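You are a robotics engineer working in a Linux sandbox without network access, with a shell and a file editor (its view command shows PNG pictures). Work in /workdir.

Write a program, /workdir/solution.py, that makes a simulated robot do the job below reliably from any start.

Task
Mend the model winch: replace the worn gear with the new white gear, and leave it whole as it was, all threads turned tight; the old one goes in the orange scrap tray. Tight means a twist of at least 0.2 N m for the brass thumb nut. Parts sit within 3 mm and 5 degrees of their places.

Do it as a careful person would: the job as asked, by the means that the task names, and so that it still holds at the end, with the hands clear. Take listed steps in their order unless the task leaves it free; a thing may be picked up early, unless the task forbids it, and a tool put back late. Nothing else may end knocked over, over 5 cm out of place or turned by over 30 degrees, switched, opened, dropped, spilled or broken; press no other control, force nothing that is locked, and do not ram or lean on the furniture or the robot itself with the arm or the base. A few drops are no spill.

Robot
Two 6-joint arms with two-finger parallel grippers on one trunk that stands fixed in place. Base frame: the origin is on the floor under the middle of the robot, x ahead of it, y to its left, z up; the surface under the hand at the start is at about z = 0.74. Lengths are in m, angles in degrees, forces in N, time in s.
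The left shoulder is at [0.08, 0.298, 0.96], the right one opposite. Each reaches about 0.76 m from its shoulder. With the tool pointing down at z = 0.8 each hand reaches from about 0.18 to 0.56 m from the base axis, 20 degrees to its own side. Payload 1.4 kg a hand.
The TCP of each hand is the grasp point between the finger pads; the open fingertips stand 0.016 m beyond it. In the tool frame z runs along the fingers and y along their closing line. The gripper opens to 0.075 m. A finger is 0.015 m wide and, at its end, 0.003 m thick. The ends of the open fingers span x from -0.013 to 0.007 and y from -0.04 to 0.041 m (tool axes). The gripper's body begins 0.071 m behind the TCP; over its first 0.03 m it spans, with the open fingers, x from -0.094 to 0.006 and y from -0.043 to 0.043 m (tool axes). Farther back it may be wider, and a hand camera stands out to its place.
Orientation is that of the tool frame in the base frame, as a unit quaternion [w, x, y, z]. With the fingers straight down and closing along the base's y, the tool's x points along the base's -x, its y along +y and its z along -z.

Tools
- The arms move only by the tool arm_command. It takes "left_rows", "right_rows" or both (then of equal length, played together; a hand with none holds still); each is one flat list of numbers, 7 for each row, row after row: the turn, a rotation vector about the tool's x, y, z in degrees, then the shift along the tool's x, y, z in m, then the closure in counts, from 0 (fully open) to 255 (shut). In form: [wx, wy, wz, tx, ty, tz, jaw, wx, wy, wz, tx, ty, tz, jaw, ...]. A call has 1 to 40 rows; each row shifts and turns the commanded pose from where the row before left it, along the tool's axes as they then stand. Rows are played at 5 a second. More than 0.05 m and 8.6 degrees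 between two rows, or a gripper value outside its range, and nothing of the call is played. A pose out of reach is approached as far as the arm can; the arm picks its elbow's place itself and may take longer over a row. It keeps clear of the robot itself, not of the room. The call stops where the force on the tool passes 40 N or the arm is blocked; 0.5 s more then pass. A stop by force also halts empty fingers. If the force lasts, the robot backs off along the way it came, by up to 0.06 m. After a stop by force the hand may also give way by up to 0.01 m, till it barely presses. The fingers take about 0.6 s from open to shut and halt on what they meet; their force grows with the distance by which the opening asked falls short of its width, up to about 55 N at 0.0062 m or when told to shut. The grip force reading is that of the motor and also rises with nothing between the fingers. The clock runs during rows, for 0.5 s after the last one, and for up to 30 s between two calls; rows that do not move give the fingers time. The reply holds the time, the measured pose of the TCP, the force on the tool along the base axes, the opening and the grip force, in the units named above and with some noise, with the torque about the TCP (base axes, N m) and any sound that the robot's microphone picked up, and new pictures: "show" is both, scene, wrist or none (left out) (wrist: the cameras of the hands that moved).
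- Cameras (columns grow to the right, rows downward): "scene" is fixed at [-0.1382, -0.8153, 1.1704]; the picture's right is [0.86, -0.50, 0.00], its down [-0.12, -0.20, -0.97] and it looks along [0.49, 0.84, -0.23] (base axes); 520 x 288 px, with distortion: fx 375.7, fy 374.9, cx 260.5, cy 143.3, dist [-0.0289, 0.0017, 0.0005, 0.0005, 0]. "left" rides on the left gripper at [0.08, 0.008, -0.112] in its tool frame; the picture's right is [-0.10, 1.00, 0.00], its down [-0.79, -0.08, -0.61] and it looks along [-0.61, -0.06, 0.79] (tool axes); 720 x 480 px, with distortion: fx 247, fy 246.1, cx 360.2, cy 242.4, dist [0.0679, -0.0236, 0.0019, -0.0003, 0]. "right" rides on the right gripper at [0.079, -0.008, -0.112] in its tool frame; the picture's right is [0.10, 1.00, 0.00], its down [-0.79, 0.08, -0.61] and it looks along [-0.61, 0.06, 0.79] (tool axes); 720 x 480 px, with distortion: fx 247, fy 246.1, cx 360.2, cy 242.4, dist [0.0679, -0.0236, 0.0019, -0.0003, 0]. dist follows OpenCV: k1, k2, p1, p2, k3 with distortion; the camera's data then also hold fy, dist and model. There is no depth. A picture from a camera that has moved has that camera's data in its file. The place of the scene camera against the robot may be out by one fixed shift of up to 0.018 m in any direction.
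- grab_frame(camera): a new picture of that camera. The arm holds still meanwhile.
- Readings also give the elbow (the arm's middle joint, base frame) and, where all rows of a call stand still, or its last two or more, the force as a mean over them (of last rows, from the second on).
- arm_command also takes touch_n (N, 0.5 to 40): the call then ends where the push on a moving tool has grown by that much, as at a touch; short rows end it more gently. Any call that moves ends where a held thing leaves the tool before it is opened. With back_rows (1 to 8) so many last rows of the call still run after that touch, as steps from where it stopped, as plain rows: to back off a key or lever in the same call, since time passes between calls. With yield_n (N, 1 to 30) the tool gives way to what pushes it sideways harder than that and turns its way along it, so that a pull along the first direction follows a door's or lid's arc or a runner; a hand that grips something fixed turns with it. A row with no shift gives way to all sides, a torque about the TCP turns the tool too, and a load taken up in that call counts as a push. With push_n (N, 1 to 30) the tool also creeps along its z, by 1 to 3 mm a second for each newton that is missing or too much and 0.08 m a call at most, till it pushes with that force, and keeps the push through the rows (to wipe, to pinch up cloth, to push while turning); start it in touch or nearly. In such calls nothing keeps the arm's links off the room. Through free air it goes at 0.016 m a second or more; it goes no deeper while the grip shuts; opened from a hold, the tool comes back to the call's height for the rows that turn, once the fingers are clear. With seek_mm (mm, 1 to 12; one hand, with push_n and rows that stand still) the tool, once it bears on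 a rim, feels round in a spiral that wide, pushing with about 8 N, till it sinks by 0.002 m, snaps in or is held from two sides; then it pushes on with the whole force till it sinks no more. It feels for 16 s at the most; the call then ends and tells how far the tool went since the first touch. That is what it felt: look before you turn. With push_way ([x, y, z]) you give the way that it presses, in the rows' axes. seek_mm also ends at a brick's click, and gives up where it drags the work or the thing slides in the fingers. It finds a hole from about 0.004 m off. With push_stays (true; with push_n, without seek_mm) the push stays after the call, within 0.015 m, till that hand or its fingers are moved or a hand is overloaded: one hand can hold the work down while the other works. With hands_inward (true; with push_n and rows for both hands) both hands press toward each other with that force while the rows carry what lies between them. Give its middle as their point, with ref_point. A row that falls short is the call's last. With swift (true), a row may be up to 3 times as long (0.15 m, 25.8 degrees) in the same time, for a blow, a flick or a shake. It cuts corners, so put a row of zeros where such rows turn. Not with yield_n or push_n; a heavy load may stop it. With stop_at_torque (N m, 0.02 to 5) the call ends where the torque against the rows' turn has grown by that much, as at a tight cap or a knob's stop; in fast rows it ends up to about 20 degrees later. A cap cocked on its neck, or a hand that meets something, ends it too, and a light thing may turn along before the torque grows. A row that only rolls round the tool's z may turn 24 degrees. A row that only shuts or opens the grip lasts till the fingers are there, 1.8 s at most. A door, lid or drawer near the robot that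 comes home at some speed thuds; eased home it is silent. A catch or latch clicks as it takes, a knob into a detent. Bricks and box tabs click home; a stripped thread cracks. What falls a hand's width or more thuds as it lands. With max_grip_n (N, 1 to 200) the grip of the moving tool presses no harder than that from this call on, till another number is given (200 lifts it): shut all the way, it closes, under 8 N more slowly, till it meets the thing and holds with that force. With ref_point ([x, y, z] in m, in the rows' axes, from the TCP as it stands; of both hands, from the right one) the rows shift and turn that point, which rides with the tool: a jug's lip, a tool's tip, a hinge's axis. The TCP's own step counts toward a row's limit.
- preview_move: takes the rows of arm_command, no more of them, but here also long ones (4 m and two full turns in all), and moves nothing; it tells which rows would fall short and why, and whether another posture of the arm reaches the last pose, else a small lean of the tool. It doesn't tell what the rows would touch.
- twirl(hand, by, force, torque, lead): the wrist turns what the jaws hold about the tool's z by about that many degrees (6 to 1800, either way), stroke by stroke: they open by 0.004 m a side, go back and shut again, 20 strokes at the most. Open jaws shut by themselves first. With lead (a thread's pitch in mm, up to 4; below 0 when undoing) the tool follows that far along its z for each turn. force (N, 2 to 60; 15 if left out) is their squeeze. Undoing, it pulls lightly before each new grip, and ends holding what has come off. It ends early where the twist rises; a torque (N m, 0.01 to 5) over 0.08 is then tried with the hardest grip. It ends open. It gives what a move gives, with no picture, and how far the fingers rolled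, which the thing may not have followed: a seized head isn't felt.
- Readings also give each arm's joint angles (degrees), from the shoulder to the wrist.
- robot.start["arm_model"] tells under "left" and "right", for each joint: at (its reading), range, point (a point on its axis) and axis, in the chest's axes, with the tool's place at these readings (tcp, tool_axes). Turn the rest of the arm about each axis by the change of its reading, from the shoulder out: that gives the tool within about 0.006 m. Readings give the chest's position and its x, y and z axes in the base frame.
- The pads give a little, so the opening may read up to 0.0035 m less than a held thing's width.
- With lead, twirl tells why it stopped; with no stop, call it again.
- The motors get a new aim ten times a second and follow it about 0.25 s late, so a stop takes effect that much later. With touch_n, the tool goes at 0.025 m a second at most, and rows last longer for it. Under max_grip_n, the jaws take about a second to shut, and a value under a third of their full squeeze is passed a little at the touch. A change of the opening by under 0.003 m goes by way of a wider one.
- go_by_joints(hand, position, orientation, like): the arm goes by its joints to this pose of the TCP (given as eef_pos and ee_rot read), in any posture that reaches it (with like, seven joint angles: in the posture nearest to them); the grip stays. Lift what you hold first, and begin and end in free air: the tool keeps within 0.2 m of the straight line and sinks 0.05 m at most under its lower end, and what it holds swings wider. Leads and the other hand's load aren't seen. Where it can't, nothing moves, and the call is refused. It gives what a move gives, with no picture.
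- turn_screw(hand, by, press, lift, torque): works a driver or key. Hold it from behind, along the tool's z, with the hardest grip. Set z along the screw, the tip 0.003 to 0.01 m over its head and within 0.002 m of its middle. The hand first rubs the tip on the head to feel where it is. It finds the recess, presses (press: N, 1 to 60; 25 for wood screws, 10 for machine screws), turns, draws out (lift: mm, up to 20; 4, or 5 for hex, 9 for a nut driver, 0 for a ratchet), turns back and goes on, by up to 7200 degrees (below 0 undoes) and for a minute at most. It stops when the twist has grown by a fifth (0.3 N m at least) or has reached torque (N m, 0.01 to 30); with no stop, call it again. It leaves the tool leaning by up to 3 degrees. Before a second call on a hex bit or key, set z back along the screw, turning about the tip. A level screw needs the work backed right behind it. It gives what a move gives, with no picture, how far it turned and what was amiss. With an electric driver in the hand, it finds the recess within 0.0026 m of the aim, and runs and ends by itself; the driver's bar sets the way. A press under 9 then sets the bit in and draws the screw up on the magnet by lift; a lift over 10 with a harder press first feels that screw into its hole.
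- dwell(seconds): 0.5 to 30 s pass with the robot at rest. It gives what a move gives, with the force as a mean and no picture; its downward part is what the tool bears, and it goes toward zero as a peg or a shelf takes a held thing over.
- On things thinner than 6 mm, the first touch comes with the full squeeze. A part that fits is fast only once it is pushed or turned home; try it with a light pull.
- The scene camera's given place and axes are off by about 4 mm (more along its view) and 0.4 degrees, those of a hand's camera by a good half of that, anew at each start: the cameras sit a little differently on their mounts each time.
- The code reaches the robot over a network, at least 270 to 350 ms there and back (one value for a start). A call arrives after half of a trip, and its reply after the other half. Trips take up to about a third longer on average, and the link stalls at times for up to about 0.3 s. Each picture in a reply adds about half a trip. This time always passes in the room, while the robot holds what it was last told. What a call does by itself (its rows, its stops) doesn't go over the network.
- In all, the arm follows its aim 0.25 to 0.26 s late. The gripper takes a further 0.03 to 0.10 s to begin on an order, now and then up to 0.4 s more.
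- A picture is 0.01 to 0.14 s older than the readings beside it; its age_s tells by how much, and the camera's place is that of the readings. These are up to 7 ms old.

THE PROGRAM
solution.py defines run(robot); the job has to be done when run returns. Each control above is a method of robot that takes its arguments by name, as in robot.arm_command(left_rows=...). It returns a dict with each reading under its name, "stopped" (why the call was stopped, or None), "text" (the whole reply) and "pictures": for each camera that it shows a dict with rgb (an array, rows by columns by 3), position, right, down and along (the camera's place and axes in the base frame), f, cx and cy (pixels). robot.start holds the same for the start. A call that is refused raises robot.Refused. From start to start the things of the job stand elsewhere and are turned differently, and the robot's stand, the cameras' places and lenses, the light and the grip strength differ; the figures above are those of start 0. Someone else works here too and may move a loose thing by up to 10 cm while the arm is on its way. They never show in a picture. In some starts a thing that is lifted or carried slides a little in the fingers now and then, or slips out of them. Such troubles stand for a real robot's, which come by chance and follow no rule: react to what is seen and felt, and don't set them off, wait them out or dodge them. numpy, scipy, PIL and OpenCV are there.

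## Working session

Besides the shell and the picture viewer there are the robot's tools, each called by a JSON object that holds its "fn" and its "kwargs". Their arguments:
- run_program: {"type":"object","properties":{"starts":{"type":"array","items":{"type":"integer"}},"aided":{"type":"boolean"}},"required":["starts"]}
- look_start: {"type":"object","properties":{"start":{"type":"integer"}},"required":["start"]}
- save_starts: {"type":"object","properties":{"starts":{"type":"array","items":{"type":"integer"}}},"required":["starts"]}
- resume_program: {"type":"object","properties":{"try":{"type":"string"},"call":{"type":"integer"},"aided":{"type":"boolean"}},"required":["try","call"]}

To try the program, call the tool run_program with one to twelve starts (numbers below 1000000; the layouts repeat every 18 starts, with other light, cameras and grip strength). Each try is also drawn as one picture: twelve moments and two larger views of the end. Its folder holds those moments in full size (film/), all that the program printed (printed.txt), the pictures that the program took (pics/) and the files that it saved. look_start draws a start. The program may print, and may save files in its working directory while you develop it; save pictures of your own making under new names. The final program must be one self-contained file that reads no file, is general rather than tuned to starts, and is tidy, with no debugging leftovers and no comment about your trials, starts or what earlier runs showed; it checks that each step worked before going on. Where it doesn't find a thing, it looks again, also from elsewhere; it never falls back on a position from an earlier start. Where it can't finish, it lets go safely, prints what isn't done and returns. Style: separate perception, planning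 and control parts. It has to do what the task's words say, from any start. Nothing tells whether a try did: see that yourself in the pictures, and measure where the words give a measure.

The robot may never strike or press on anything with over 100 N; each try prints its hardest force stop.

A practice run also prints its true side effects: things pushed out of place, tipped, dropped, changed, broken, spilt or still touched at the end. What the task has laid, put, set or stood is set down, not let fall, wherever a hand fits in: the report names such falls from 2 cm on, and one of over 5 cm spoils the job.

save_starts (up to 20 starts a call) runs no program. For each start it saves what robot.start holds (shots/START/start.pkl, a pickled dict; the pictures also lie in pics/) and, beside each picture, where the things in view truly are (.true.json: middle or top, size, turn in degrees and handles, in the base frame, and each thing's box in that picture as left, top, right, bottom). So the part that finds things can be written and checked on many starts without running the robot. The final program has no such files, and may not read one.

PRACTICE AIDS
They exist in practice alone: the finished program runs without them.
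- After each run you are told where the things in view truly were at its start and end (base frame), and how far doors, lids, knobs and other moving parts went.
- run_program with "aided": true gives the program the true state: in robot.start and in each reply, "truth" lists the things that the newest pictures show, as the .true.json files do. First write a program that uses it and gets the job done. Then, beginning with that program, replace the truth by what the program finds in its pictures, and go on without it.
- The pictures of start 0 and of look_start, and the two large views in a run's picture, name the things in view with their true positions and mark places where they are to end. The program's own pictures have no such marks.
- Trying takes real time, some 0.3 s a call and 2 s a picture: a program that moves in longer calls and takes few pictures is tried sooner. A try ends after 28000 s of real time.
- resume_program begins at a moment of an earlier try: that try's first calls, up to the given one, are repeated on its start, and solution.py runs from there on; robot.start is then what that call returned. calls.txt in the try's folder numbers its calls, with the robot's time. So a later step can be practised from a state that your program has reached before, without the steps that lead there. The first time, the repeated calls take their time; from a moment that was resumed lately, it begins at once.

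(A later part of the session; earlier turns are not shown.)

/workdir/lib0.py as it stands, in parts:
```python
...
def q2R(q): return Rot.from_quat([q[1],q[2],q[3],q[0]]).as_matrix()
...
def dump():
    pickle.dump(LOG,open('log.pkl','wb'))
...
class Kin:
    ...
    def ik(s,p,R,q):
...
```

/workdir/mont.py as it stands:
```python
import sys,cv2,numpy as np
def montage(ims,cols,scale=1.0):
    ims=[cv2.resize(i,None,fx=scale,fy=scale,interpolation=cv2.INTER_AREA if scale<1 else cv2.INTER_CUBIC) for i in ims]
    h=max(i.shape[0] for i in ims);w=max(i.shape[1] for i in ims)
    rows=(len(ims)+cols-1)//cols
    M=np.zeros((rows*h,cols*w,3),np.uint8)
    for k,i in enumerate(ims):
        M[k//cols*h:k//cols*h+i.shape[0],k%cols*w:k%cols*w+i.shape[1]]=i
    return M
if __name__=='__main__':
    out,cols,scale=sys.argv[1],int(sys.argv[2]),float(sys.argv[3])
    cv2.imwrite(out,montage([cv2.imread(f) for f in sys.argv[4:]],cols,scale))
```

```bash
cd /workdir; cat > an1.py <<'E'
from lib0 import *
L=pickle.load(open('runs/003_start0/log.pkl','rb'))
K=Kin(L[0][1]['arm_model']['left'])
for k,(tag,r) in enumerate(L[1:-1]):
    if k>0 and k%2==0 and k>45: continue
    q=np.radians(np.array(r['left_joint angles'])[K.IDX])
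    p,R=r['cmd']
    qc=K.ik(p,R,q)
    qm=K.ik(np.array(r['left_eef_pos']),q2R(r['left_ee_rot']),q)
    print(tag,np.round((p-[0.42,0.2,0.88])*1e3).astype(int),np.round((np.array(r['left_eef_pos'])-p)*1e3,1),np.round(np.degrees(q-qc),1),r['left_ft_force'])
E
python3 an1.py
```

```text
a [0 0 0] [-1.8  2.   0.1] [-0.2 -0.2  0.4  0.  -0.2 -0.4] [-1.6, 0.9, -0.3]
ax0 [2 0 0] [-0.4  1.1  0.5] [-0.2 -0.3  0.3 -0.1 -0.2 -0.3] [-1.3, 0.5, -0.4]
ax0 [4 0 0] [-0.2  0.7  0.7] [-0.2 -0.4  0.4 -0.3 -0.2 -0.3] [-1.1, 0.8, -1.0]
ax0 [6 0 0] [-0.6  0.4  0.7] [-0.1 -0.5  0.5 -0.4 -0.2 -0.2] [-0.4, -0.7, -0.5]
ax0 [8 0 0] [ 0.2 -0.1  0.5] [-0.  -0.3  0.3 -0.4 -0.2 -0.1] [-1.0, 0.6, -1.0]
ax0 [10  0  0] [ 0.1 -0.4  0.9] [ 0.  -0.4  0.3 -0.4 -0.2 -0.1] [-1.7, -0.5, -0.7]
ax0 [12  0  0] [-1.1 -0.1  0.7] [-0.  -0.5  0.8 -0.5 -0.2 -0. ] [-1.2, 0.2, 0.4]
ax0 [14  0  0] [-0.5 -0.6  1.1] [ 0.  -0.5  0.5 -0.3 -0.2  0. ] [-1.3, 0.5, 0.0]
ax0 [16  0  0] [ 0.6 -0.7  1. ] [ 0.  -0.3  0.1 -0.3 -0.2  0. ] [-2.4, 0.2, 0.3]
ax0 [18  0  0] [ 0.7 -1.2  1.5] [ 0.1 -0.2 -0.1 -0.1 -0.2  0.2] [-3.1, -0.3, 0.0]
ax0 [20  0  0] [ 0.9 -2.1  1.4] [ 0.1 -0.1 -0.2  0.  -0.2  0.2] [-0.2, 0.3, 0.2]
ax0 [18  0  0] [ 2.9 -2.1  1.5] [ 0.1  0.4 -1.   0.2 -0.2  0.2] [-1.5, -0.2, -0.2]
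ax0 [16  0  0] [ 0.2 -0.5 -2.3] [ 0.   0.6 -0.6  0.3 -0.2  0.1] [-1.0, 0.0, 0.7]
ax0 [14  0  0] [ 0.1 -2.3 -1.9] [ 0.2  0.7 -0.6  0.3 -0.2  0. ] [3.9, -0.5, 0.6]
ax0 [12  0  0] [ 0.1 -1.5 -2. ] [ 0.2  0.7 -0.5  0.3 -0.2 -0. ] [3.5, -0.7, 0.1]
ax0 [10  0  0] [-0.1 -1.  -2.1] [ 0.   0.6 -0.5  0.2 -0.2 -0.1] [1.3, -0.2, 0.2]
ax0 [8 0 0] [ 1.1 -0.8 -2.2] [-0.   0.9 -0.9  0.4 -0.2 -0.1] [1.5, 0.0, 0.8]
ax0 [6 0 0] [ 0.1 -0.2 -3.1] [-0.1  0.7 -0.5  0.2 -0.2 -0.2] [1.1, -0.7, 0.8]
ax0 [4 0 0] [ 0.  -0.1 -1.5] [-0.1  0.6 -0.5  0.4 -0.2 -0.2] [0.6, 0.3, 0.2]
ax0 [2 0 0] [-0.6  0.2 -2.2] [-0.1  0.5 -0.2  0.2 -0.2 -0.2] [1.3, 0.3, 0.2]
ax0 [0 0 0] [-0.6  0.8 -2.7] [-0.2  0.5 -0.   0.  -0.2 -0.2] [0.8, -0.3, -0.2]
ax0 [-2  0  0] [-0.9  1.  -2.7] [-0.2  0.5  0.1  0.  -0.2 -0.3] [1.3, 0.0, 0.2]
ax0 [-4  0  0] [ 0.   1.3 -2.1] [-0.2  0.5 -0.2  0.2 -0.2 -0.2] [3.3, -0.7, 0.6]
ax0 [-6  0  0] [-0.3  0.9 -3. ] [-0.2  0.5 -0.   0.  -0.2 -0.3] [1.3, 0.3, -0.2]
ax0 [-8  0  0] [ 0.3  0.1 -2.9] [-0.1  0.7 -0.3  0.1 -0.2 -0.2] [1.6, -0.2, 0.4]
ax0 [-10   0   0] [ 0.3  0.2 -2.7] [-0.1  0.6 -0.4  0.1 -0.2 -0.2] [0.9, -1.1, 0.0]
ax0 [-12   0   0] [ 0.   0.5 -2.3] [-0.1  0.6 -0.3  0.2 -0.2 -0.3] [0.4, -0.5, -0.4]
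ax0 [-14   0   0] [ 0.1  0.8 -2.1] [-0.2  0.5 -0.3  0.2 -0.2 -0.3] [1.0, 0.5, 0.0]
ax0 [-16   0   0] [-0.1  0.6 -1.6] [-0.2  0.5 -0.3  0.3 -0.2 -0.3] [1.1, -0.1, -0.3]
ax0 [-18   0   0] [-0.1  0.8 -2.6] [-0.1  0.5 -0.2  0.1 -0.2 -0.3] [1.2, -0.7, 0.0]
ax0 [-20   0   0] [-0.5  0.2 -2.4] [-0.1  0.4 -0.   0.  -0.2 -0.3] [2.2, -0.2, 1.0]
ax0 [-18   0   0] [-2.5  0.6 -2.7] [-0.1  0.   0.5 -0.2 -0.2 -0.2] [-0.4, 0.8, 0.2]
ax0 [-16   0   0] [-1.2  0.6 -0.8] [-0.2 -0.3  0.6 -0.3 -0.2 -0.2] [-2.3, 1.1, 0.1]
ax0 [-14   0   0] [-0.5 -0.1  0.4] [ 0.  -0.4  0.3 -0.3 -0.2 -0.1] [-1.9, 0.2, 0.0]
ax0 [-12   0   0] [ 0.3 -0.6  0.3] [-0.  -0.2  0.2 -0.3 -0.2 -0. ] [-1.5, 1.3, 0.1]
ax0 [-10   0   0] [ 0.  -1.4  1.2] [ 0.1 -0.4  0.2 -0.3 -0.2  0.1] [-0.5, -0.1, 0.1]
ax0 [-8  0  0] [ 0.3 -2.7  1.2] [ 0.3 -0.2 -0.1 -0.  -0.2  0.1] [-1.6, 0.3, -0.5]
ax0 [-6  0  0] [ 0.7 -2.1  1.5] [ 0.2 -0.1 -0.1 -0.1 -0.2  0.2] [-0.7, 0.1, -0.2]
ax0 [-4  0  0] [ 0.6 -2.1  1.2] [ 0.2 -0.1 -0.1 -0.  -0.2  0.2] [-1.1, -0.1, 0.8]
ax0 [-2  0  0] [-0.2 -2.1  0.9] [ 0.2 -0.3  0.2 -0.2 -0.2  0.2] [-3.0, 0.7, -0.2]
ax0 [0 0 0] [ 0.7 -1.4  1. ] [ 0.1 -0.1 -0.  -0.2 -0.2  0.1] [-1.3, 0.3, 0.7]
ax1 [0 2 0] [ 1.  -1.6  0.9] [ 0.1 -0.1 -0.2 -0.2 -0.2  0.2] [0.1, -1.4, -0.6]
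ax1 [0 4 0] [ 1.2 -1.4  0.7] [ 0.1 -0.  -0.2 -0.1 -0.2  0.1] [0.9, 0.8, -0.4]
ax1 [0 6 0] [ 1.6 -1.8  0.4] [ 0.1  0.1 -0.4  0.  -0.2  0.2] [-0.7, 0.3, 0.1]
ax1 [0 8 0] [ 1.7 -3.3  0.5] [ 0.4  0.2 -0.5  0.1 -0.2  0.4] [0.8, -0.8, -0.4]
ax1 [ 0 10  0] [ 1.  -2.9  0.4] [ 0.2  0.3 -0.5  0.2 -0.2  0.2] [1.0, -0.8, -0.3]
ax1 [ 0 14  0] [-1.2 -2.3 -2.3] [ 0.3  0.4  0.  -0.  -0.1  0.3] [-1.0, 0.6, 0.7]
ax1 [ 0 18  0] [ 0.  -1.4 -1.8] [ 0.1  0.5 -0.3  0.2 -0.1  0.2] [2.0, -0.4, 0.5]
ax1 [ 0 18  0] [-1.1 -1.7 -1.4] [ 0.2  0.3 -0.1  0.2 -0.1  0. ] [0.0, 0.4, 0.1]
ax1 [ 0 14  0] [-0.1  0.6 -0.5] [-0.1  0.2 -0.1  0.1 -0.1 -0.2] [-0.9, 0.3, -0.4]
ax1 [ 0 10  0] [ 0.1 -0.4  0.7] [ 0.  -0.1 -0.1  0.1 -0.1 -0.2] [-0.8, 0.3, 0.2]
ax1 [0 6 0] [-0.5 -0.1  1.1] [-0.  -0.2  0.1  0.  -0.2 -0.2] [-1.7, 0.8, -0.5]
ax1 [0 2 0] [-1.   0.2  1.3] [-0.  -0.5  0.4 -0.2 -0.2 -0.2] [0.2, 0.3, 0.3]
ax1 [ 0 -2  0] [-1.   0.8  1.6] [-0.2 -0.6  0.7 -0.2 -0.2 -0.3] [-1.0, -0.6, 1.1]
ax1 [ 0 -6  0] [0.5 0.1 0.4] [-0.1 -0.3  0.2 -0.4 -0.2 -0.3] [-0.4, 0.0, 1.2]
ax1 [  0 -10   0] [0.2 0.3 0.5] [-0.1 -0.3  0.3 -0.3 -0.2 -0.3] [-1.0, -0.2, 0.1]
ax1 [  0 -14   0] [1.3 0.2 0.3] [-0.2 -0.   0.  -0.3 -0.2 -0.3] [-1.1, 0.9, -1.0]
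ax1 [  0 -18   0] [0.6 0.4 1.1] [-0.1 -0.2  0.1 -0.2 -0.2 -0.3] [-0.9, 0.2, 0.1]
ax1 [  0 -18   0] [ 1.  -1.4  0.6] [ 0.  -0.  -0.2 -0.1 -0.2  0. ] [-0.7, -0.2, 0.1]
ax1 [  0 -14   0] [-0.6 -1.6 -1.4] [ 0.1  0.3  0.   0.  -0.2  0.1] [-0.9, -0.6, -0.6]
ax1 [  0 -10   0] [-1.4 -1.1 -2.1] [ 0.2  0.3  0.1  0.1 -0.2  0.2] [-1.8, 0.4, -0.1]
ax1 [ 0 -6  0] [-0.3 -1.2 -2.1] [ 0.1  0.5 -0.3  0.1 -0.2  0.1] [0.5, 0.7, -0.6]
ax1 [ 0 -2  0] [-1.  -1.4 -1.9] [ 0.1  0.4 -0.1  0.2 -0.2  0.1] [0.5, -0.2, -1.4]
ax2 [0 0 2] [-1.5 -1.3 -4.3] [ 0.2  0.6  0.2 -0.2 -0.2  0.1] [-2.1, 1.0, -0.1]
ax2 [0 0 6] [-0.6 -1.1 -3. ] [ 0.1  0.6 -0.1 -0.1 -0.2  0.1] [-1.4, 0.3, 0.3]
ax2 [ 0  0 10] [ 0.1 -1.  -3.1] [ 0.1  0.7 -0.3  0.  -0.1  0.1] [-1.6, 0.8, -0.2]
ax2 [ 0  0 14] [-0.5 -1.1 -2.8] [ 0.1  0.3  0.2 -0.2 -0.1  0.1] [1.0, -1.6, 0.0]
ax2 [ 0  0 18] [-0.6 -0.7 -2.9] [-0.   0.4  0.1 -0.2 -0.1  0.1] [-1.0, 0.5, -0.8]
ax2 [ 0  0 18] [-0.2 -1.5 -1.4] [ 0.1  0.3 -0.1 -0.  -0.1  0.1] [1.3, -1.5, 0.4]
ax2 [ 0  0 14] [ 0.4 -1.6  1. ] [ 0.1  0.1 -0.5  0.3 -0.1  0.1] [0.0, -0.4, 0.7]
ax2 [ 0  0 10] [ 0.3 -1.3  1. ] [ 0.1  0.1 -0.3  0.2 -0.1  0.1] [-1.4, 0.6, 0.4]
ax2 [0 0 6] [-0.2 -1.5  1.5] [ 0.1 -0.2 -0.   0.  -0.1  0.1] [1.6, -0.9, 0.1]
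ax2 [0 0 2] [ 0.2 -1.4  3.1] [ 0.1 -0.3 -0.1  0.1 -0.1  0.1] [-1.1, -0.1, 1.1]
ax2 [ 0  0 -2] [ 0.2 -1.3  2.1] [ 0.1 -0.3 -0.1  0.2 -0.1  0.1] [0.2, 0.5, -0.2]
ax2 [ 0  0 -6] [-0.2 -2.8  2.2] [ 0.3 -0.2 -0.3  0.1 -0.1  0.2] [-3.3, 0.2, -0.6]
ax2 [  0   0 -10] [ 0.6 -1.7  3. ] [ 0.2 -0.3 -0.3  0.1 -0.1  0.1] [1.0, 0.4, 1.1]
ax2 [  0   0 -14] [ 1.2 -1.   3.6] [-0.  -0.3 -0.4  0.3 -0.1  0.1] [0.9, 0.1, 0.3]
ax2 [  0   0 -18] [ 1.2 -1.5  3.8] [ 0.1 -0.2 -0.6  0.5 -0.1  0.1] [0.5, 0.8, 0.0]
ax2 [  0   0 -18] [ 0.2 -1.4  0.7] [ 0.1 -0.2 -0.  -0.1 -0.1  0.1] [-1.2, 0.0, -0.1]
ax2 [  0   0 -14] [ 0.3 -0.6 -0.4] [ 0.1  0.1 -0.1 -0.1 -0.1  0.1] [-0.8, -0.2, 0.5]
ax2 [  0   0 -10] [-0.7 -0.4 -2.4] [ 0.1  0.3  0.  -0.2 -0.1  0.1] [0.0, -0.1, -1.3]
ax2 [ 0  0 -6] [-0.6 -0.9 -4.2] [ 0.1  0.5  0.2 -0.4 -0.1  0.1] [-0.5, -0.8, -0.1]
ax2 [ 0  0 -2] [-1.8 -0.3 -5.4] [ 0.1  0.4  0.8 -0.6 -0.1  0.1] [-0.9, 1.0, -1.2]
```

```bash
cd /workdir; P=runs/002_start0/pics; python3 - <<'E'
import cv2
from mont import montage
P='runs/002_start0/pics/'
a=cv2.imread(P+'007_left.png')[20:230,205:495][::-1,::-1]
b=cv2.imread(P+'012_left.png')[90:250,240:460][::-1,::-1]
c=cv2.imread(P+'022_left.png')[80:210,260:450][::-1,::-1]
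d=cv2.imread(P+'017_left.png')[40:300,280:460]; d=cv2.rotate(d,cv2.ROTATE_90_COUNTERCLOCKWISE)
ims=[cv2.resize(i,None,fx=800/i.shape[1],fy=800/i.shape[1],interpolation=cv2.INTER_CUBIC) for i in (a,b,c,d)]
cv2.imwrite('v/m1.png',montage(ims,2))
E
```

```text
(no output)
```

View /workdir/v/m1.png

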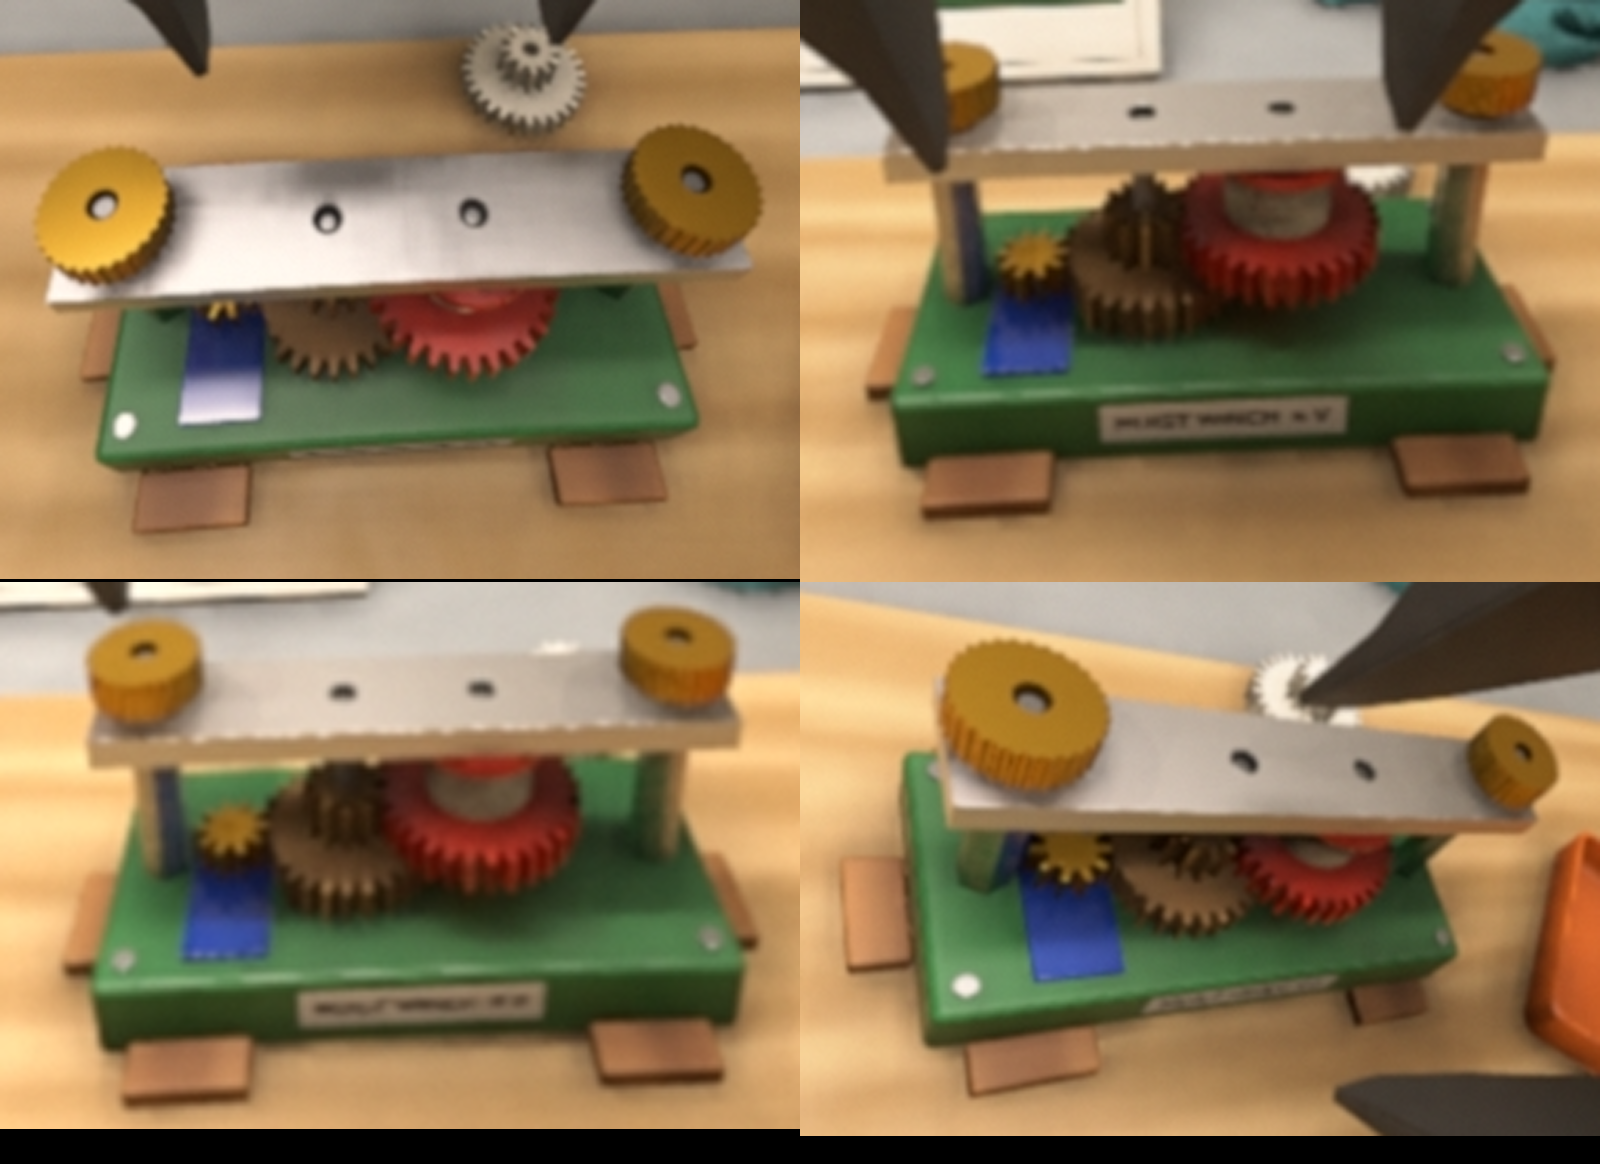

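```bash
cd /workdir; cat > vis0.py <<'E'
from lib0 import *
import cv2
from mont import montage
class Cam:
    def __init__(s,d):
        s.rgb=d['rgb'];s.f=d['f'];s.fy=d['fy'];s.cx=d['cx'];s.cy=d['cy'];s.dist=np.array(d['dist'],float)
        s.t=np.array(d['position'],float);s.R=Rot.from_matrix(np.array([d['right'],d['down'],d['along']]).T).as_matrix()
        s.K=np.array([[s.f,0,s.cx],[0,s.fy,s.cy],[0,0,1]])
    def proj(s,P,R=None,t=None):
        R=s.R if R is None else R; t=s.t if t is None else t
        c=(np.asarray(P,float)-t)@R
        x=c[...,0]/c[...,2];y=c[...,1]/c[...,2];r2=x*x+y*y
        k1,k2,p1,p2,k3=s.dist
        g=1+r2*(k1+r2*(k2+r2*k3))
        return np.stack([s.f*(x*g+2*p1*x*y+p2*(r2+2*x*x))+s.cx,s.fy*(y*g+p1*(r2+2*y*y)+2*p2*x*y)+s.cy],-1)
def rect(cx,cy,z,hx,hy,n=20):
    c=np.array([[-1,-1],[1,-1],[1,1],[-1,1],[-1,-1]])*[hx,hy]+[cx,cy]
    P=np.vstack([np.linspace(c[i],c[i+1],n) for i in range(4)])
    return np.c_[P,np.full(len(P),z)]
def circ(cx,cy,z,r,n=40):
    a=np.linspace(0,2*np.pi,n);return np.c_[cx+r*np.cos(a),cy+r*np.sin(a),np.full(n,z)]
def draw(im,uv,s=1,col=(255,0,255),o=(0,0)):
    uv=(uv-o+0.5)*s-0.5
    ok=np.all(np.abs(uv)<1e4,axis=1)
    for i in range(len(uv)-1):
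        if ok[i] and ok[i+1]: cv2.line(im,tuple(np.round(uv[i]*16).astype(int)),tuple(np.round(uv[i+1]*16).astype(int)),col,1,cv2.LINE_AA,4)
E
python3 - <<'E'
from vis0 import *
L=pickle.load(open('runs/002_start0/log.pkl','rb'))
ims=[]
for tag,r in L:
    if tag not in ('start','b','c','e','g','h'): continue
    c=Cam(r['pictures']['left']);im=c.rgb[...,::-1].copy()
    for P in [rect(0.48,0.135,0.827,0.014,0.074),circ(0.48,0.197,0.841,0.013),circ(0.48,0.073,0.841,0.013),rect(0.48,0.135,0.775,0.035,0.075),rect(0.44,0.135,0.753,0.14,0.28)]:
        draw(im,c.proj(P))
    ims.append(im)
cv2.imwrite('v/m1.png',montage(ims,2))
print(L[2][1]['truth'])
E
```

```text
[{'name': 'white gear', 'centre': [0.557, 0.08, 0.765], 'size': [0.041, 0.041, 0.024], 'yaw': 84.0, 'tilt': 0, 'foot_top_z': [0.753, 0.777]}, {'name': 'winch drum', 'centre': [0.48, 0.118, 0.798], 'size': [0.047, 0.047, 0.041], 'yaw': -90.0, 'tilt': 0, 'foot_top_z': [0.777, 0.818]}, {'name': 'bearing bar', 'centre': [0.48, 0.135, 0.823], 'size': [0.148, 0.028, 0.008], 'yaw': -90.0, 'tilt': 0, 'foot_top_z': [0.819, 0.827]}, {'name': 'brass thumb nut', 'centre': [0.48, 0.197, 0.834], 'size': [0.026, 0.026, 0.014], 'yaw': -90.0, 'tilt': 0, 'foot_top_z': [0.827, 0.841]}, {'name': 'brass thumb nut', 'centre': [0.48, 0.073, 0.834], 'size': [0.026, 0.026, 0.014], 'yaw': -90.0, 'tilt': 0, 'foot_top_z': [0.827, 0.841]}, {'name': 'worn gear', 'centre': [0.48, 0.151, 0.789], 'size': [0.041, 0.041, 0.024], 'yaw': -90.0, 'tilt': 0, 'foot_top_z': [0.777, 0.801]}, {'name': 'orange scrap tray', 'top': [0.435, -0.034, 0.757], 'size': [0.09, 0.07], 'yaw': -39.0}, {'name': 'winch housing', 'centre': [0.48, 0.135, 0.796], 'size': [0.15, 0.07, 0.086], 'yaw': -90.0, 'tilt': 0, 'foot_top_z': [0.753, 0.839]}, {'name': 'winch repair board',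 'centre': [0.44, 0.135, 0.75], 'size': [0.56, 0.28, 0.02], 'yaw': -90.0, 'tilt': 0, 'foot_top_z': [0.74, 0.76]}, {'name': 'orange scrap tray', 'centre': [0.435, -0.034, 0.763], 'size': [0.1, 0.08, 0.02], 'yaw': -39.0, 'tilt': 0, 'foot_top_z': [0.753, 0.773]}, {'name': 'winch leaflet', 'centre': [0.744, 0.353, 0.873], 'size': [0.42, 0.193, 0.265], 'yaw': -89.0, 'tilt': 0, 'foot_top_z': [0.74, 1.005]}, {'name': 'teal club t-shirt', 'centre': [0.754, -0.057, 0.775], 'corners': [[0.647, -0.026, 0.742], [0.778, -0.148, 0.785], [0.843, -0.041, 0.751], [0.783, 0.058, 0.751]], 'top_z': 0.831, 'own_corners': [[0.78, -0.1, 0.741], [0.743, -0.06, 0.741], [0.779, 0.053, 0.741], [0.788, -0.027, 0.741]], 'lies_open': 0.16, 'neck': [0.773, -0.033, 0.806]}, {'name': 'folded club t-shirt', 'centre': [0.44, -0.263, 0.771], 'size': [0.215, 0.244, 0.021], 'yaw': -89.0, 'tilt': 0, 'foot_top_z': [0.761, 0.781]}, {'name': 'folded club t-shirt', 'centre': [0.448, -0.258, 0.75], 'size': [0.215, 0.244, 0.021], 'yaw': -91.0, 'tilt': 0, 'foot_top_z': [0.738, 0.762]}]
```

View /workdir/v/m1.png

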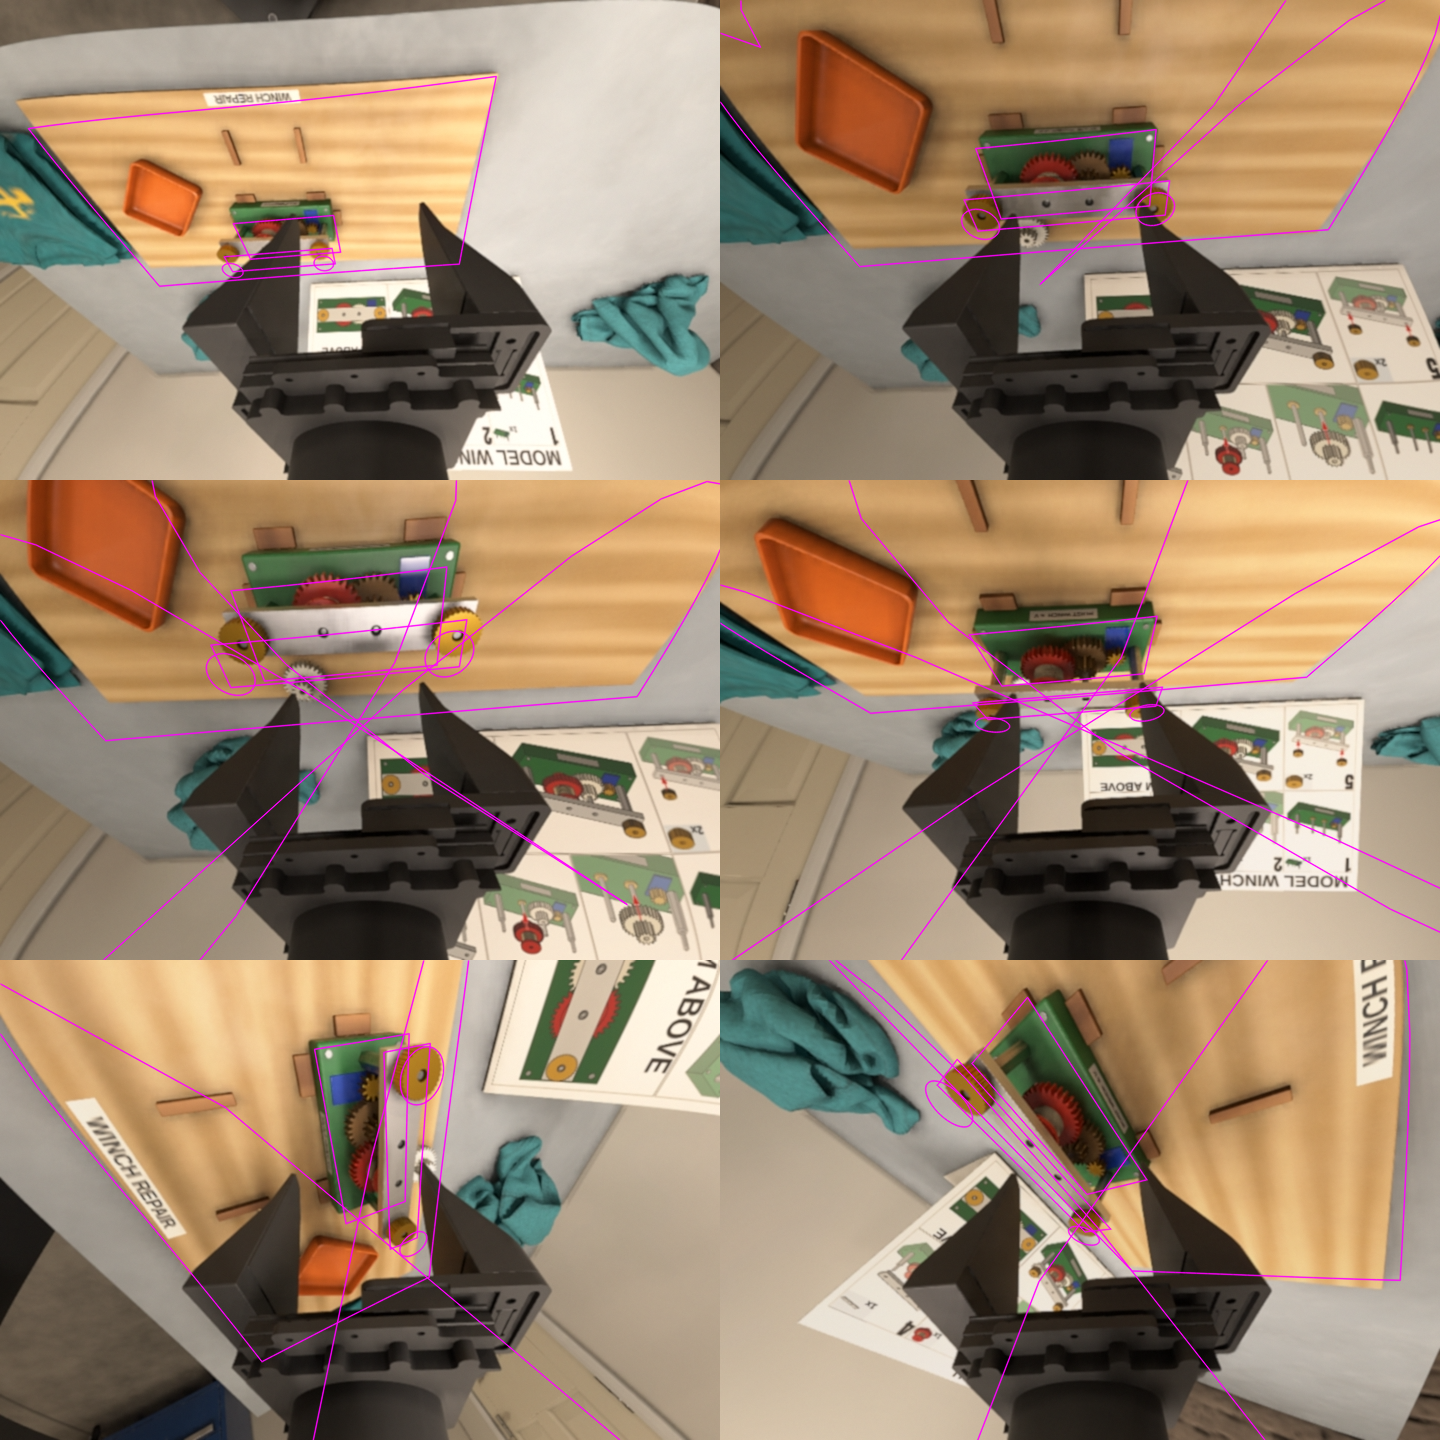

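```bash
cd /workdir; cat >> vis0.py <<'E'
from scipy.optimize import least_squares
def unit(v): return v/np.linalg.norm(v,axis=-1,keepdims=True)
def sample(img,uv):
    sh=uv.shape[:-1]
    from scipy.ndimage import map_coordinates
    return np.stack([map_coordinates(img[...,k],[uv[...,1].ravel(),uv[...,0].ravel()],order=1,mode='nearest').reshape(sh) for k in range(img.shape[2])],-1)
def rectify(c,R,t,z,x0,x1,y0,y1,res):
    xs=np.arange(x1,x0,-res);ys=np.arange(y1,y0,-res)
    P=np.stack([*np.meshgrid(xs,ys,indexing='ij'),np.full((len(xs),len(ys)),z)],-1)
    uv=c.proj(P,R,t).astype(np.float32)
    return cv2.remap(c.rgb,uv[...,0],uv[...,1],cv2.INTER_CUBIC)
def find(c,uv,nrm,w,reach,minc,half=2.0):
    """inside is at -nrm"""
    s=np.arange(-reach-half-1,reach+half+1.01,0.5)
    col=sample(c.rgb.astype(np.float32),uv[:,None]+s[None,:,None]*nrm[:,None])
    f=(np.log(col+12)*w[:,None]).sum(-1)
    h=int(half*2)
    k=np.arange(h+2,len(s)-h-2)
    resp=sum(f[:,k-j]-f[:,k+j] for j in range(1,h+1))/h
    i=k[np.argmax(resp*(1-0.3*(s[k]/max(reach,1))**2),1)]
    n=np.arange(len(uv))
    best=resp.max(1)
    a=(col[n,i-h]+col[n,i-h-1])/2;b=(col[n,i+h]+col[n,i+h+1])/2
    d=a-b
    win=col[n[:,None],i[:,None]+np.arange(-h,h+1)]
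    al=np.clip(((win-b[:,None])*d[:,None]).sum(-1)/((d*d).sum(-1)[:,None]+1e-6),0,1)
    pos=s[i]-half+0.5*(al.sum(1)-0.5*al[:,0]-0.5*al[:,-1])
    ok=(best>minc)&(a.max(1)>45)&(b.max(1)>45)
    return pos,ok
def line(a,b,out,w,minc,n,r=0):
    P=np.linspace(a,b,n)
    return dict(P=P,T=np.tile(unit(np.array(b,float)-a),(n,1)),N=np.tile(np.array(out,float),(n,1)),w=np.tile(np.array(w,float),(n,1)),minc=np.full(n,minc),r=np.full(n,float(r)))
def ring(c,r,w,minc,n,a0=0,a1=360):
    a=np.radians(np.linspace(a0,a1,n,endpoint=False));N=np.c_[np.cos(a),np.sin(a),0*a]
    return dict(P=c+r*N,T=np.c_[-np.sin(a),np.cos(a),0*a],N=N,w=np.tile(np.array(w,float),(n,1)),minc=np.full(n,minc),r=np.zeros(n))
def cat(es): return {k:np.concatenate([e[k] for e in es]) for k in es[0]}
def pts(E,t):
    n=unit(np.cross(E['T'],E['P']-t));n*=np.sign((n*E['N']).sum(1))[:,None]
    return E['P']+E['r'][:,None]*n,n
def meas(c,E,R,t,reach):
    P,n=pts(E,t)
    cc=(P-t)@R
    uv=c.proj(P,R,t);tg=unit(c.proj(P+1e-4*E['T'],R,t)-uv);nr=np.c_[-tg[:,1],tg[:,0]]
    nr*=np.sign((nr*(c.proj(P+1e-4*n,R,t)-uv)).sum(1))[:,None]
    vis=(cc[:,2]>0.02)&(np.hypot(cc[:,0],cc[:,1])<1.75*cc[:,2])&(uv[:,0]>4)&(uv[:,0]<715)&(uv[:,1]>4)&(uv[:,1]<475)
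    uv=np.where(vis[:,None],uv,0)
    pos,ok=find(c,uv,nr,E['w'],reach,E['minc'])
    return P,uv+pos[:,None]*nr,nr,ok&vis
def track(c,model,R,t,reaches):
    for reach in reaches:
        E=model(t)
        P,m,nr,ok=meas(c,E,R,t,reach)
        piv=np.array([0,0,0.05])
        def mv(x): 
            dR=Rot.from_rotvec(x[:3]).as_matrix();return dR@R,dR@(t-piv)+piv+x[3:]
        def res(x):
            return np.r_[((c.proj(P[ok],*mv(x))-m[ok])*nr[ok]).sum(1),x[:3]/0.05,x[3:]/0.01]
        x=least_squares(res,np.zeros(6),loss='cauchy',f_scale=max(0.4,reach/6),x_scale=[1,1,1,.2,.2,.2]).x
        e=res(x)[:-6]
        R,t=mv(x)
    return R,t,m[ok],e
GREEN=(-1,1,0);WOOD=(1,0,-1);BLUE=(0,-1,1);DARK=(-1/3,)*3
def box_outline(t,cx,cy,hx,hy,z0,z1,w,minc,step,r=0,inset=0.004):
    es=[]
    for ax,sg in ((0,1),(0,-1),(1,1),(1,-1)):
        h=[hx,hy];c=np.array([cx,cy,0.])
        out=np.zeros(3);out[ax]=sg;al=np.zeros(3);al[1-ax]=1
        front=(t-c)@out>h[ax]
        z=z0+r if front else z1-r
        m=c+out*(h[ax]-r)+[0,0,z];L=h[1-ax]-inset
        es.append(line(m-al*L,m+al*L,out+[0,0,-0.5 if front else 0.5],w,minc,max(2,int(2*L/step)),r))
    return es
def model0(t):
    return cat(box_outline(t,0,0,.035,.075,0,.022,GREEN,.3,.003,.002)+box_outline(t,-.04,0,.14,.28,-.013,0,WOOD,.25,.01))
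E
python3 - <<'E'
from vis0 import *
L=pickle.load(open('runs/002_start0/log.pkl','rb'))
ims=[];out={}
O=np.array([0.48,0.135,0.753])
for tag,r in L[:10]:
    c=Cam(r['pictures']['left']);im=c.rgb[...,::-1].copy()
    R,t,m,e=track(c,model0,c.R,c.t-O,[30,24,16,10,6,3,2,2])
    out[tag]=(R,t)
    print(tag,len(e),np.median(np.abs(e)).round(2),(t+O-c.t)*1e3,np.degrees(Rot.from_matrix(R@c.R.T).as_rotvec()))
    for P in [rect(0,0,0.074,0.014,0.074),circ(0,.062,.088,0.013),circ(0,-.062,0.088,0.013)]:
        draw(im,c.proj(P,R,t))
    for p,x in zip(m,e): cv2.circle(im,tuple(np.round(p).astype(int)),1,(255,255,0) if abs(x)<1 else (0,0,255),-1)
    if tag in ('start','b','c','e'): ims.append(im)
cv2.imwrite('v/m1.png',montage(ims,2))
pickle.dump(out,open('poses002.pkl','wb'))
E
```

```text
start 163 0.19 [-13.5672  -1.3687  -2.4274] [-0.401  -3.7087  2.8222]
a 111 0.15 [-24.7907  -3.1916  -4.1279] [-0.7725 -5.4357  2.9206]
b 88 0.09 [-23.6001  -6.9539  -4.7945] [-0.0806 -5.6067  3.4095]
c 124 0.09 [-13.1263  -4.8382   4.3296] [-1.6938 -7.1904  2.5536]
d 112 0.1 [-20.1872  -2.2879  -3.1986] [-0.9056 -4.6819  2.4869]
e 90 0.14 [-38.3524  -8.0818 -12.445 ] [-1.227  -6.5679  3.4958]
f 92 0.09 [-32.9095  -0.5425 -16.6314] [-2.2888 -7.6841  2.5628]
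g 79 0.12 [-29.48     3.5876  -3.7454] [-2.3492 -5.8256  2.592 ]
h 88 0.08 [-4.5404 -2.6313  9.8669] [-2.0149 -2.2921  2.4508]
i 115 0.21 [-14.7072  -5.6801  -1.1497] [-1.8786 -3.5875  2.7787]
```

View /workdir/v/m1.png

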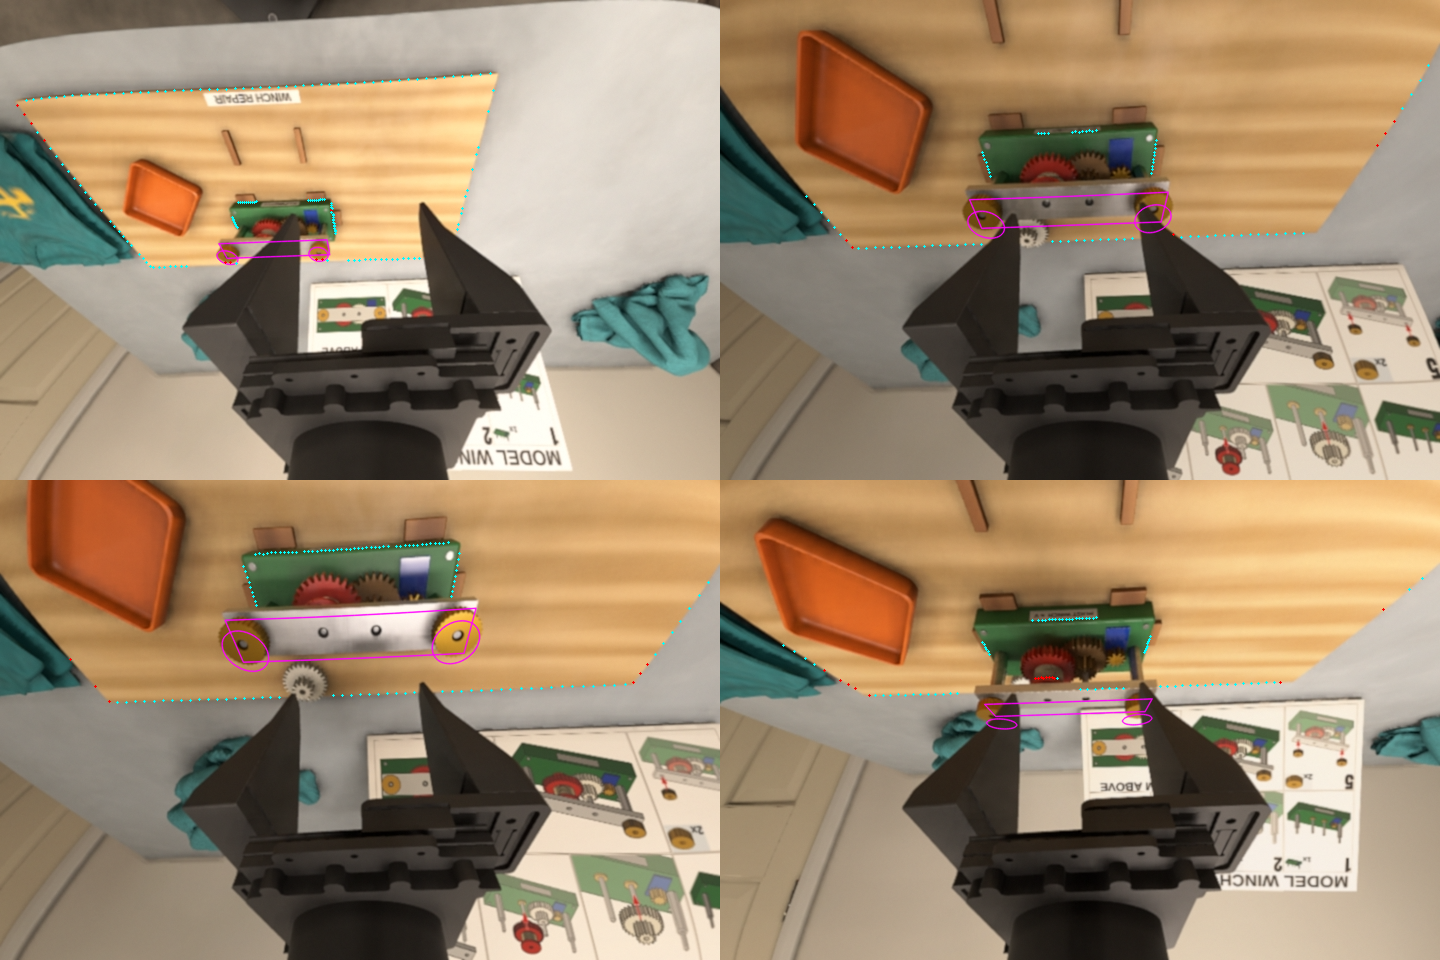

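```bash
cd /workdir; cat > ba0.py <<'E'
from vis0 import *
L=dict(pickle.load(open('runs/002_start0/log.pkl','rb')))
O=np.array([0.48,0.135,0.753])
def fl(x1,y1,s,o): return lambda u,v:(x1-1-((u-o[0]+.5)/s-.5),y1-1-((v-o[1]+.5)/s-.5))
fa=fl(495,230,800/290,(0,0));fb=fl(460,250,800/220,(800,0));fc=fl(450,210,800/190,(0,582))
def fd(u,v):
    s=800/260;a=(u-800+.5)/s-.5;b=(v-582+.5)/s-.5
    return (459-b,40+a)
obs={'c':(fa,dict(nL=(103,204),nR=(695,179),hL=(327,218),hR=(473,212),bFL=(48,301),bFR=(751,265),sFL=(124,425),sFR=(668,394),uFL=(179,422),uFR=(260,418),k1=(134,531),k2=(247,525),k3=(559,504),k4=(667,497))),
'e':(fb,dict(hL=(1141,111),hR=(1281,107),bFL=(884,152),bFR=(1546,131),sFL=(922,375),sFR=(1514,352),uFL=(984,375),uFR=(1068,372),k1=(923,505),k2=(1051,502),k3=(1407,479),k4=(1529,476),pin=(1034,256),l1=(1098,405),l2=(1347,395),l3=(1101,443),l4=(1345,432))),
'i':(fc,dict(nL=(143,649),nR=(678,634),hL=(343,692),hR=(481,688),bFL=(88,742),bFR=(741,720),sFL=(123,960),sFR=(710,937),uFL=(184,959),uFR=(268,956),k1=(123,1094),k2=(248,1089),k3=(603,1068),k4=(722,1063),pin=(232,829),l1=(297,992),l2=(546,982),l3=(301,1028),l4=(544,1017))),
'g':(fd,dict(nL=(1030,696),nR=(1523,751),hL=(1243,761),hR=(1364,770),bFL=(951,805),bFR=(1536,815),sFL=(966,985),sFR=(1443,937),uFL=(1035,980),uFR=(1124,972),k1=(974,1096),k2=(1099,1069),pin=(1070,851)))}
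known=dict(nL=(0,.062,.088),nR=(0,-.062,.088),hL=(0,.0165,.074),hR=(0,-.0165,.074),bFL=(-.014,.074,.074),bFR=(-.014,-.074,.074))
unk=dict(sFL=(-.03,.068,.022),sFR=(-.03,-.068,.022),uFL=(-.03,.05,.022),uFR=(-.03,.03,.022),k1=(-.05,.06,.004),k2=(-.05,.03,.004),k3=(-.05,-.03,.004),k4=(-.05,-.06,.004),pin=(0,.04,.03),l1=(-.035,.03,.015),l2=(-.035,-.03,.015),l3=(-.035,.03,.005),l4=(-.035,-.03,.005))
cams={k:Cam(L[k]['pictures']['left']) for k in obs}
def unpack(x):
    po={k:(Rot.from_rotvec(x[6*i:6*i+3]).as_matrix()@cams[k].R,cams[k].t-O+x[6*i+3:6*i+6]) for i,k in enumerate(obs)}
    P=dict(known);P.update({k:np.array(v)+x[24+3*i:27+3*i] for i,(k,v) in enumerate(unk.items())})
    return po,P
bo={}
def res(x):
    po,P=unpack(x);e=[]
    for k,(f,o) in obs.items():
        for n,uv in o.items(): e+=list(cams[k].proj(P[n],*po[k])-f(*uv))
        if k in bo:
            Q,m,nr=bo[k];e+=list(0.5*((cams[k].proj(Q,*po[k])-m)*nr).sum(1))
    return np.array(e)
x=np.zeros(24+3*len(unk))
for it in range(4):
    x=least_squares(res,x,loss='soft_l1',f_scale=.5).x
    po,P=unpack(x);print(np.std(res(x)))
    for k in obs:
        E=cat(box_outline(po[k][1],-.04,0,.14,.28,-.013,0,WOOD,.25,.01))
        Q,m,nr,ok=meas(cams[k],E,*po[k],[8,4,2,2][it]);bo[k]=(Q[ok],m[ok],nr[ok])
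for k in unk: print(k,(P[k]*1e3).round(1))
for k in obs: print(k,(po[k][1]+O-cams[k].t)*1e3,np.degrees(Rot.from_matrix(po[k][0]@cams[k].R.T).as_rotvec()))
pickle.dump(po,open('poses002.pkl','wb'))
def grid(im,x0,x1,y0,y1,res,step=0.01):
    im=im[...,::-1].copy()
    for x in np.arange(np.ceil(x0/step)*step,x1,step):
        v=int(round((x1-x)/res));cv2.line(im,(0,v),(12,v),(0,0,0),1);cv2.putText(im,'%d'%round(x*1e3),(14,v+4),0,.35,(0,0,0))
        for y in np.arange(np.ceil(y0/step)*step,y1,step): cv2.circle(im,(int(round((y1-y)/res)),v),1,(255,0,255),-1)
    for y in np.arange(np.ceil(y0/step)*step,y1,step):
        u=int(round((y1-y)/res));cv2.putText(im,'%d'%round(y*1e3),(u-10,12),0,.35,(0,0,0))
    return im
b=(-.17,.06,-.11,.11,.0003)
cv2.imwrite('v/m1.png',montage([grid(rectify(cams[k],*po[k],0.004,*b),*b) for k in ('g','i')],2))
E
python3 ba0.py
```

```text
0.2712405580405173
0.6719229368103773
0.3548631570571817
0.23793209962592815
sFL [-28.1  68.3  22.7]
sFR [-28.  -68.2  22.7]
uFL [-28.3  54.6  22.1]
uFR [-28.6  35.1  22.2]
k1 [-47.2  66.4   4.8]
k2 [-47.3  39.1   4.1]
k3 [-47.3 -39.2   6.3]
k4 [-46.9 -66.3   6. ]
pin [ 0.1 45.1 32.4]
l1 [-36.3  28.3  19.7]
l2 [-34.9 -28.3  18.2]
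l3 [-35.6  28.    7.1]
l4 [-34.6 -28.6   6.3]
c [-4.7255 -5.7236  6.1509] [-1.4446 -5.5668  2.7004]
e [-10.791   -3.527   -0.3418] [-1.6592 -2.4937  2.7247]
i [-9.0891 -4.7829  1.3629] [-1.9223 -2.7485  2.6476]
g [-13.7392   1.2801   3.997 ] [-2.0632 -2.579   2.7008]
```

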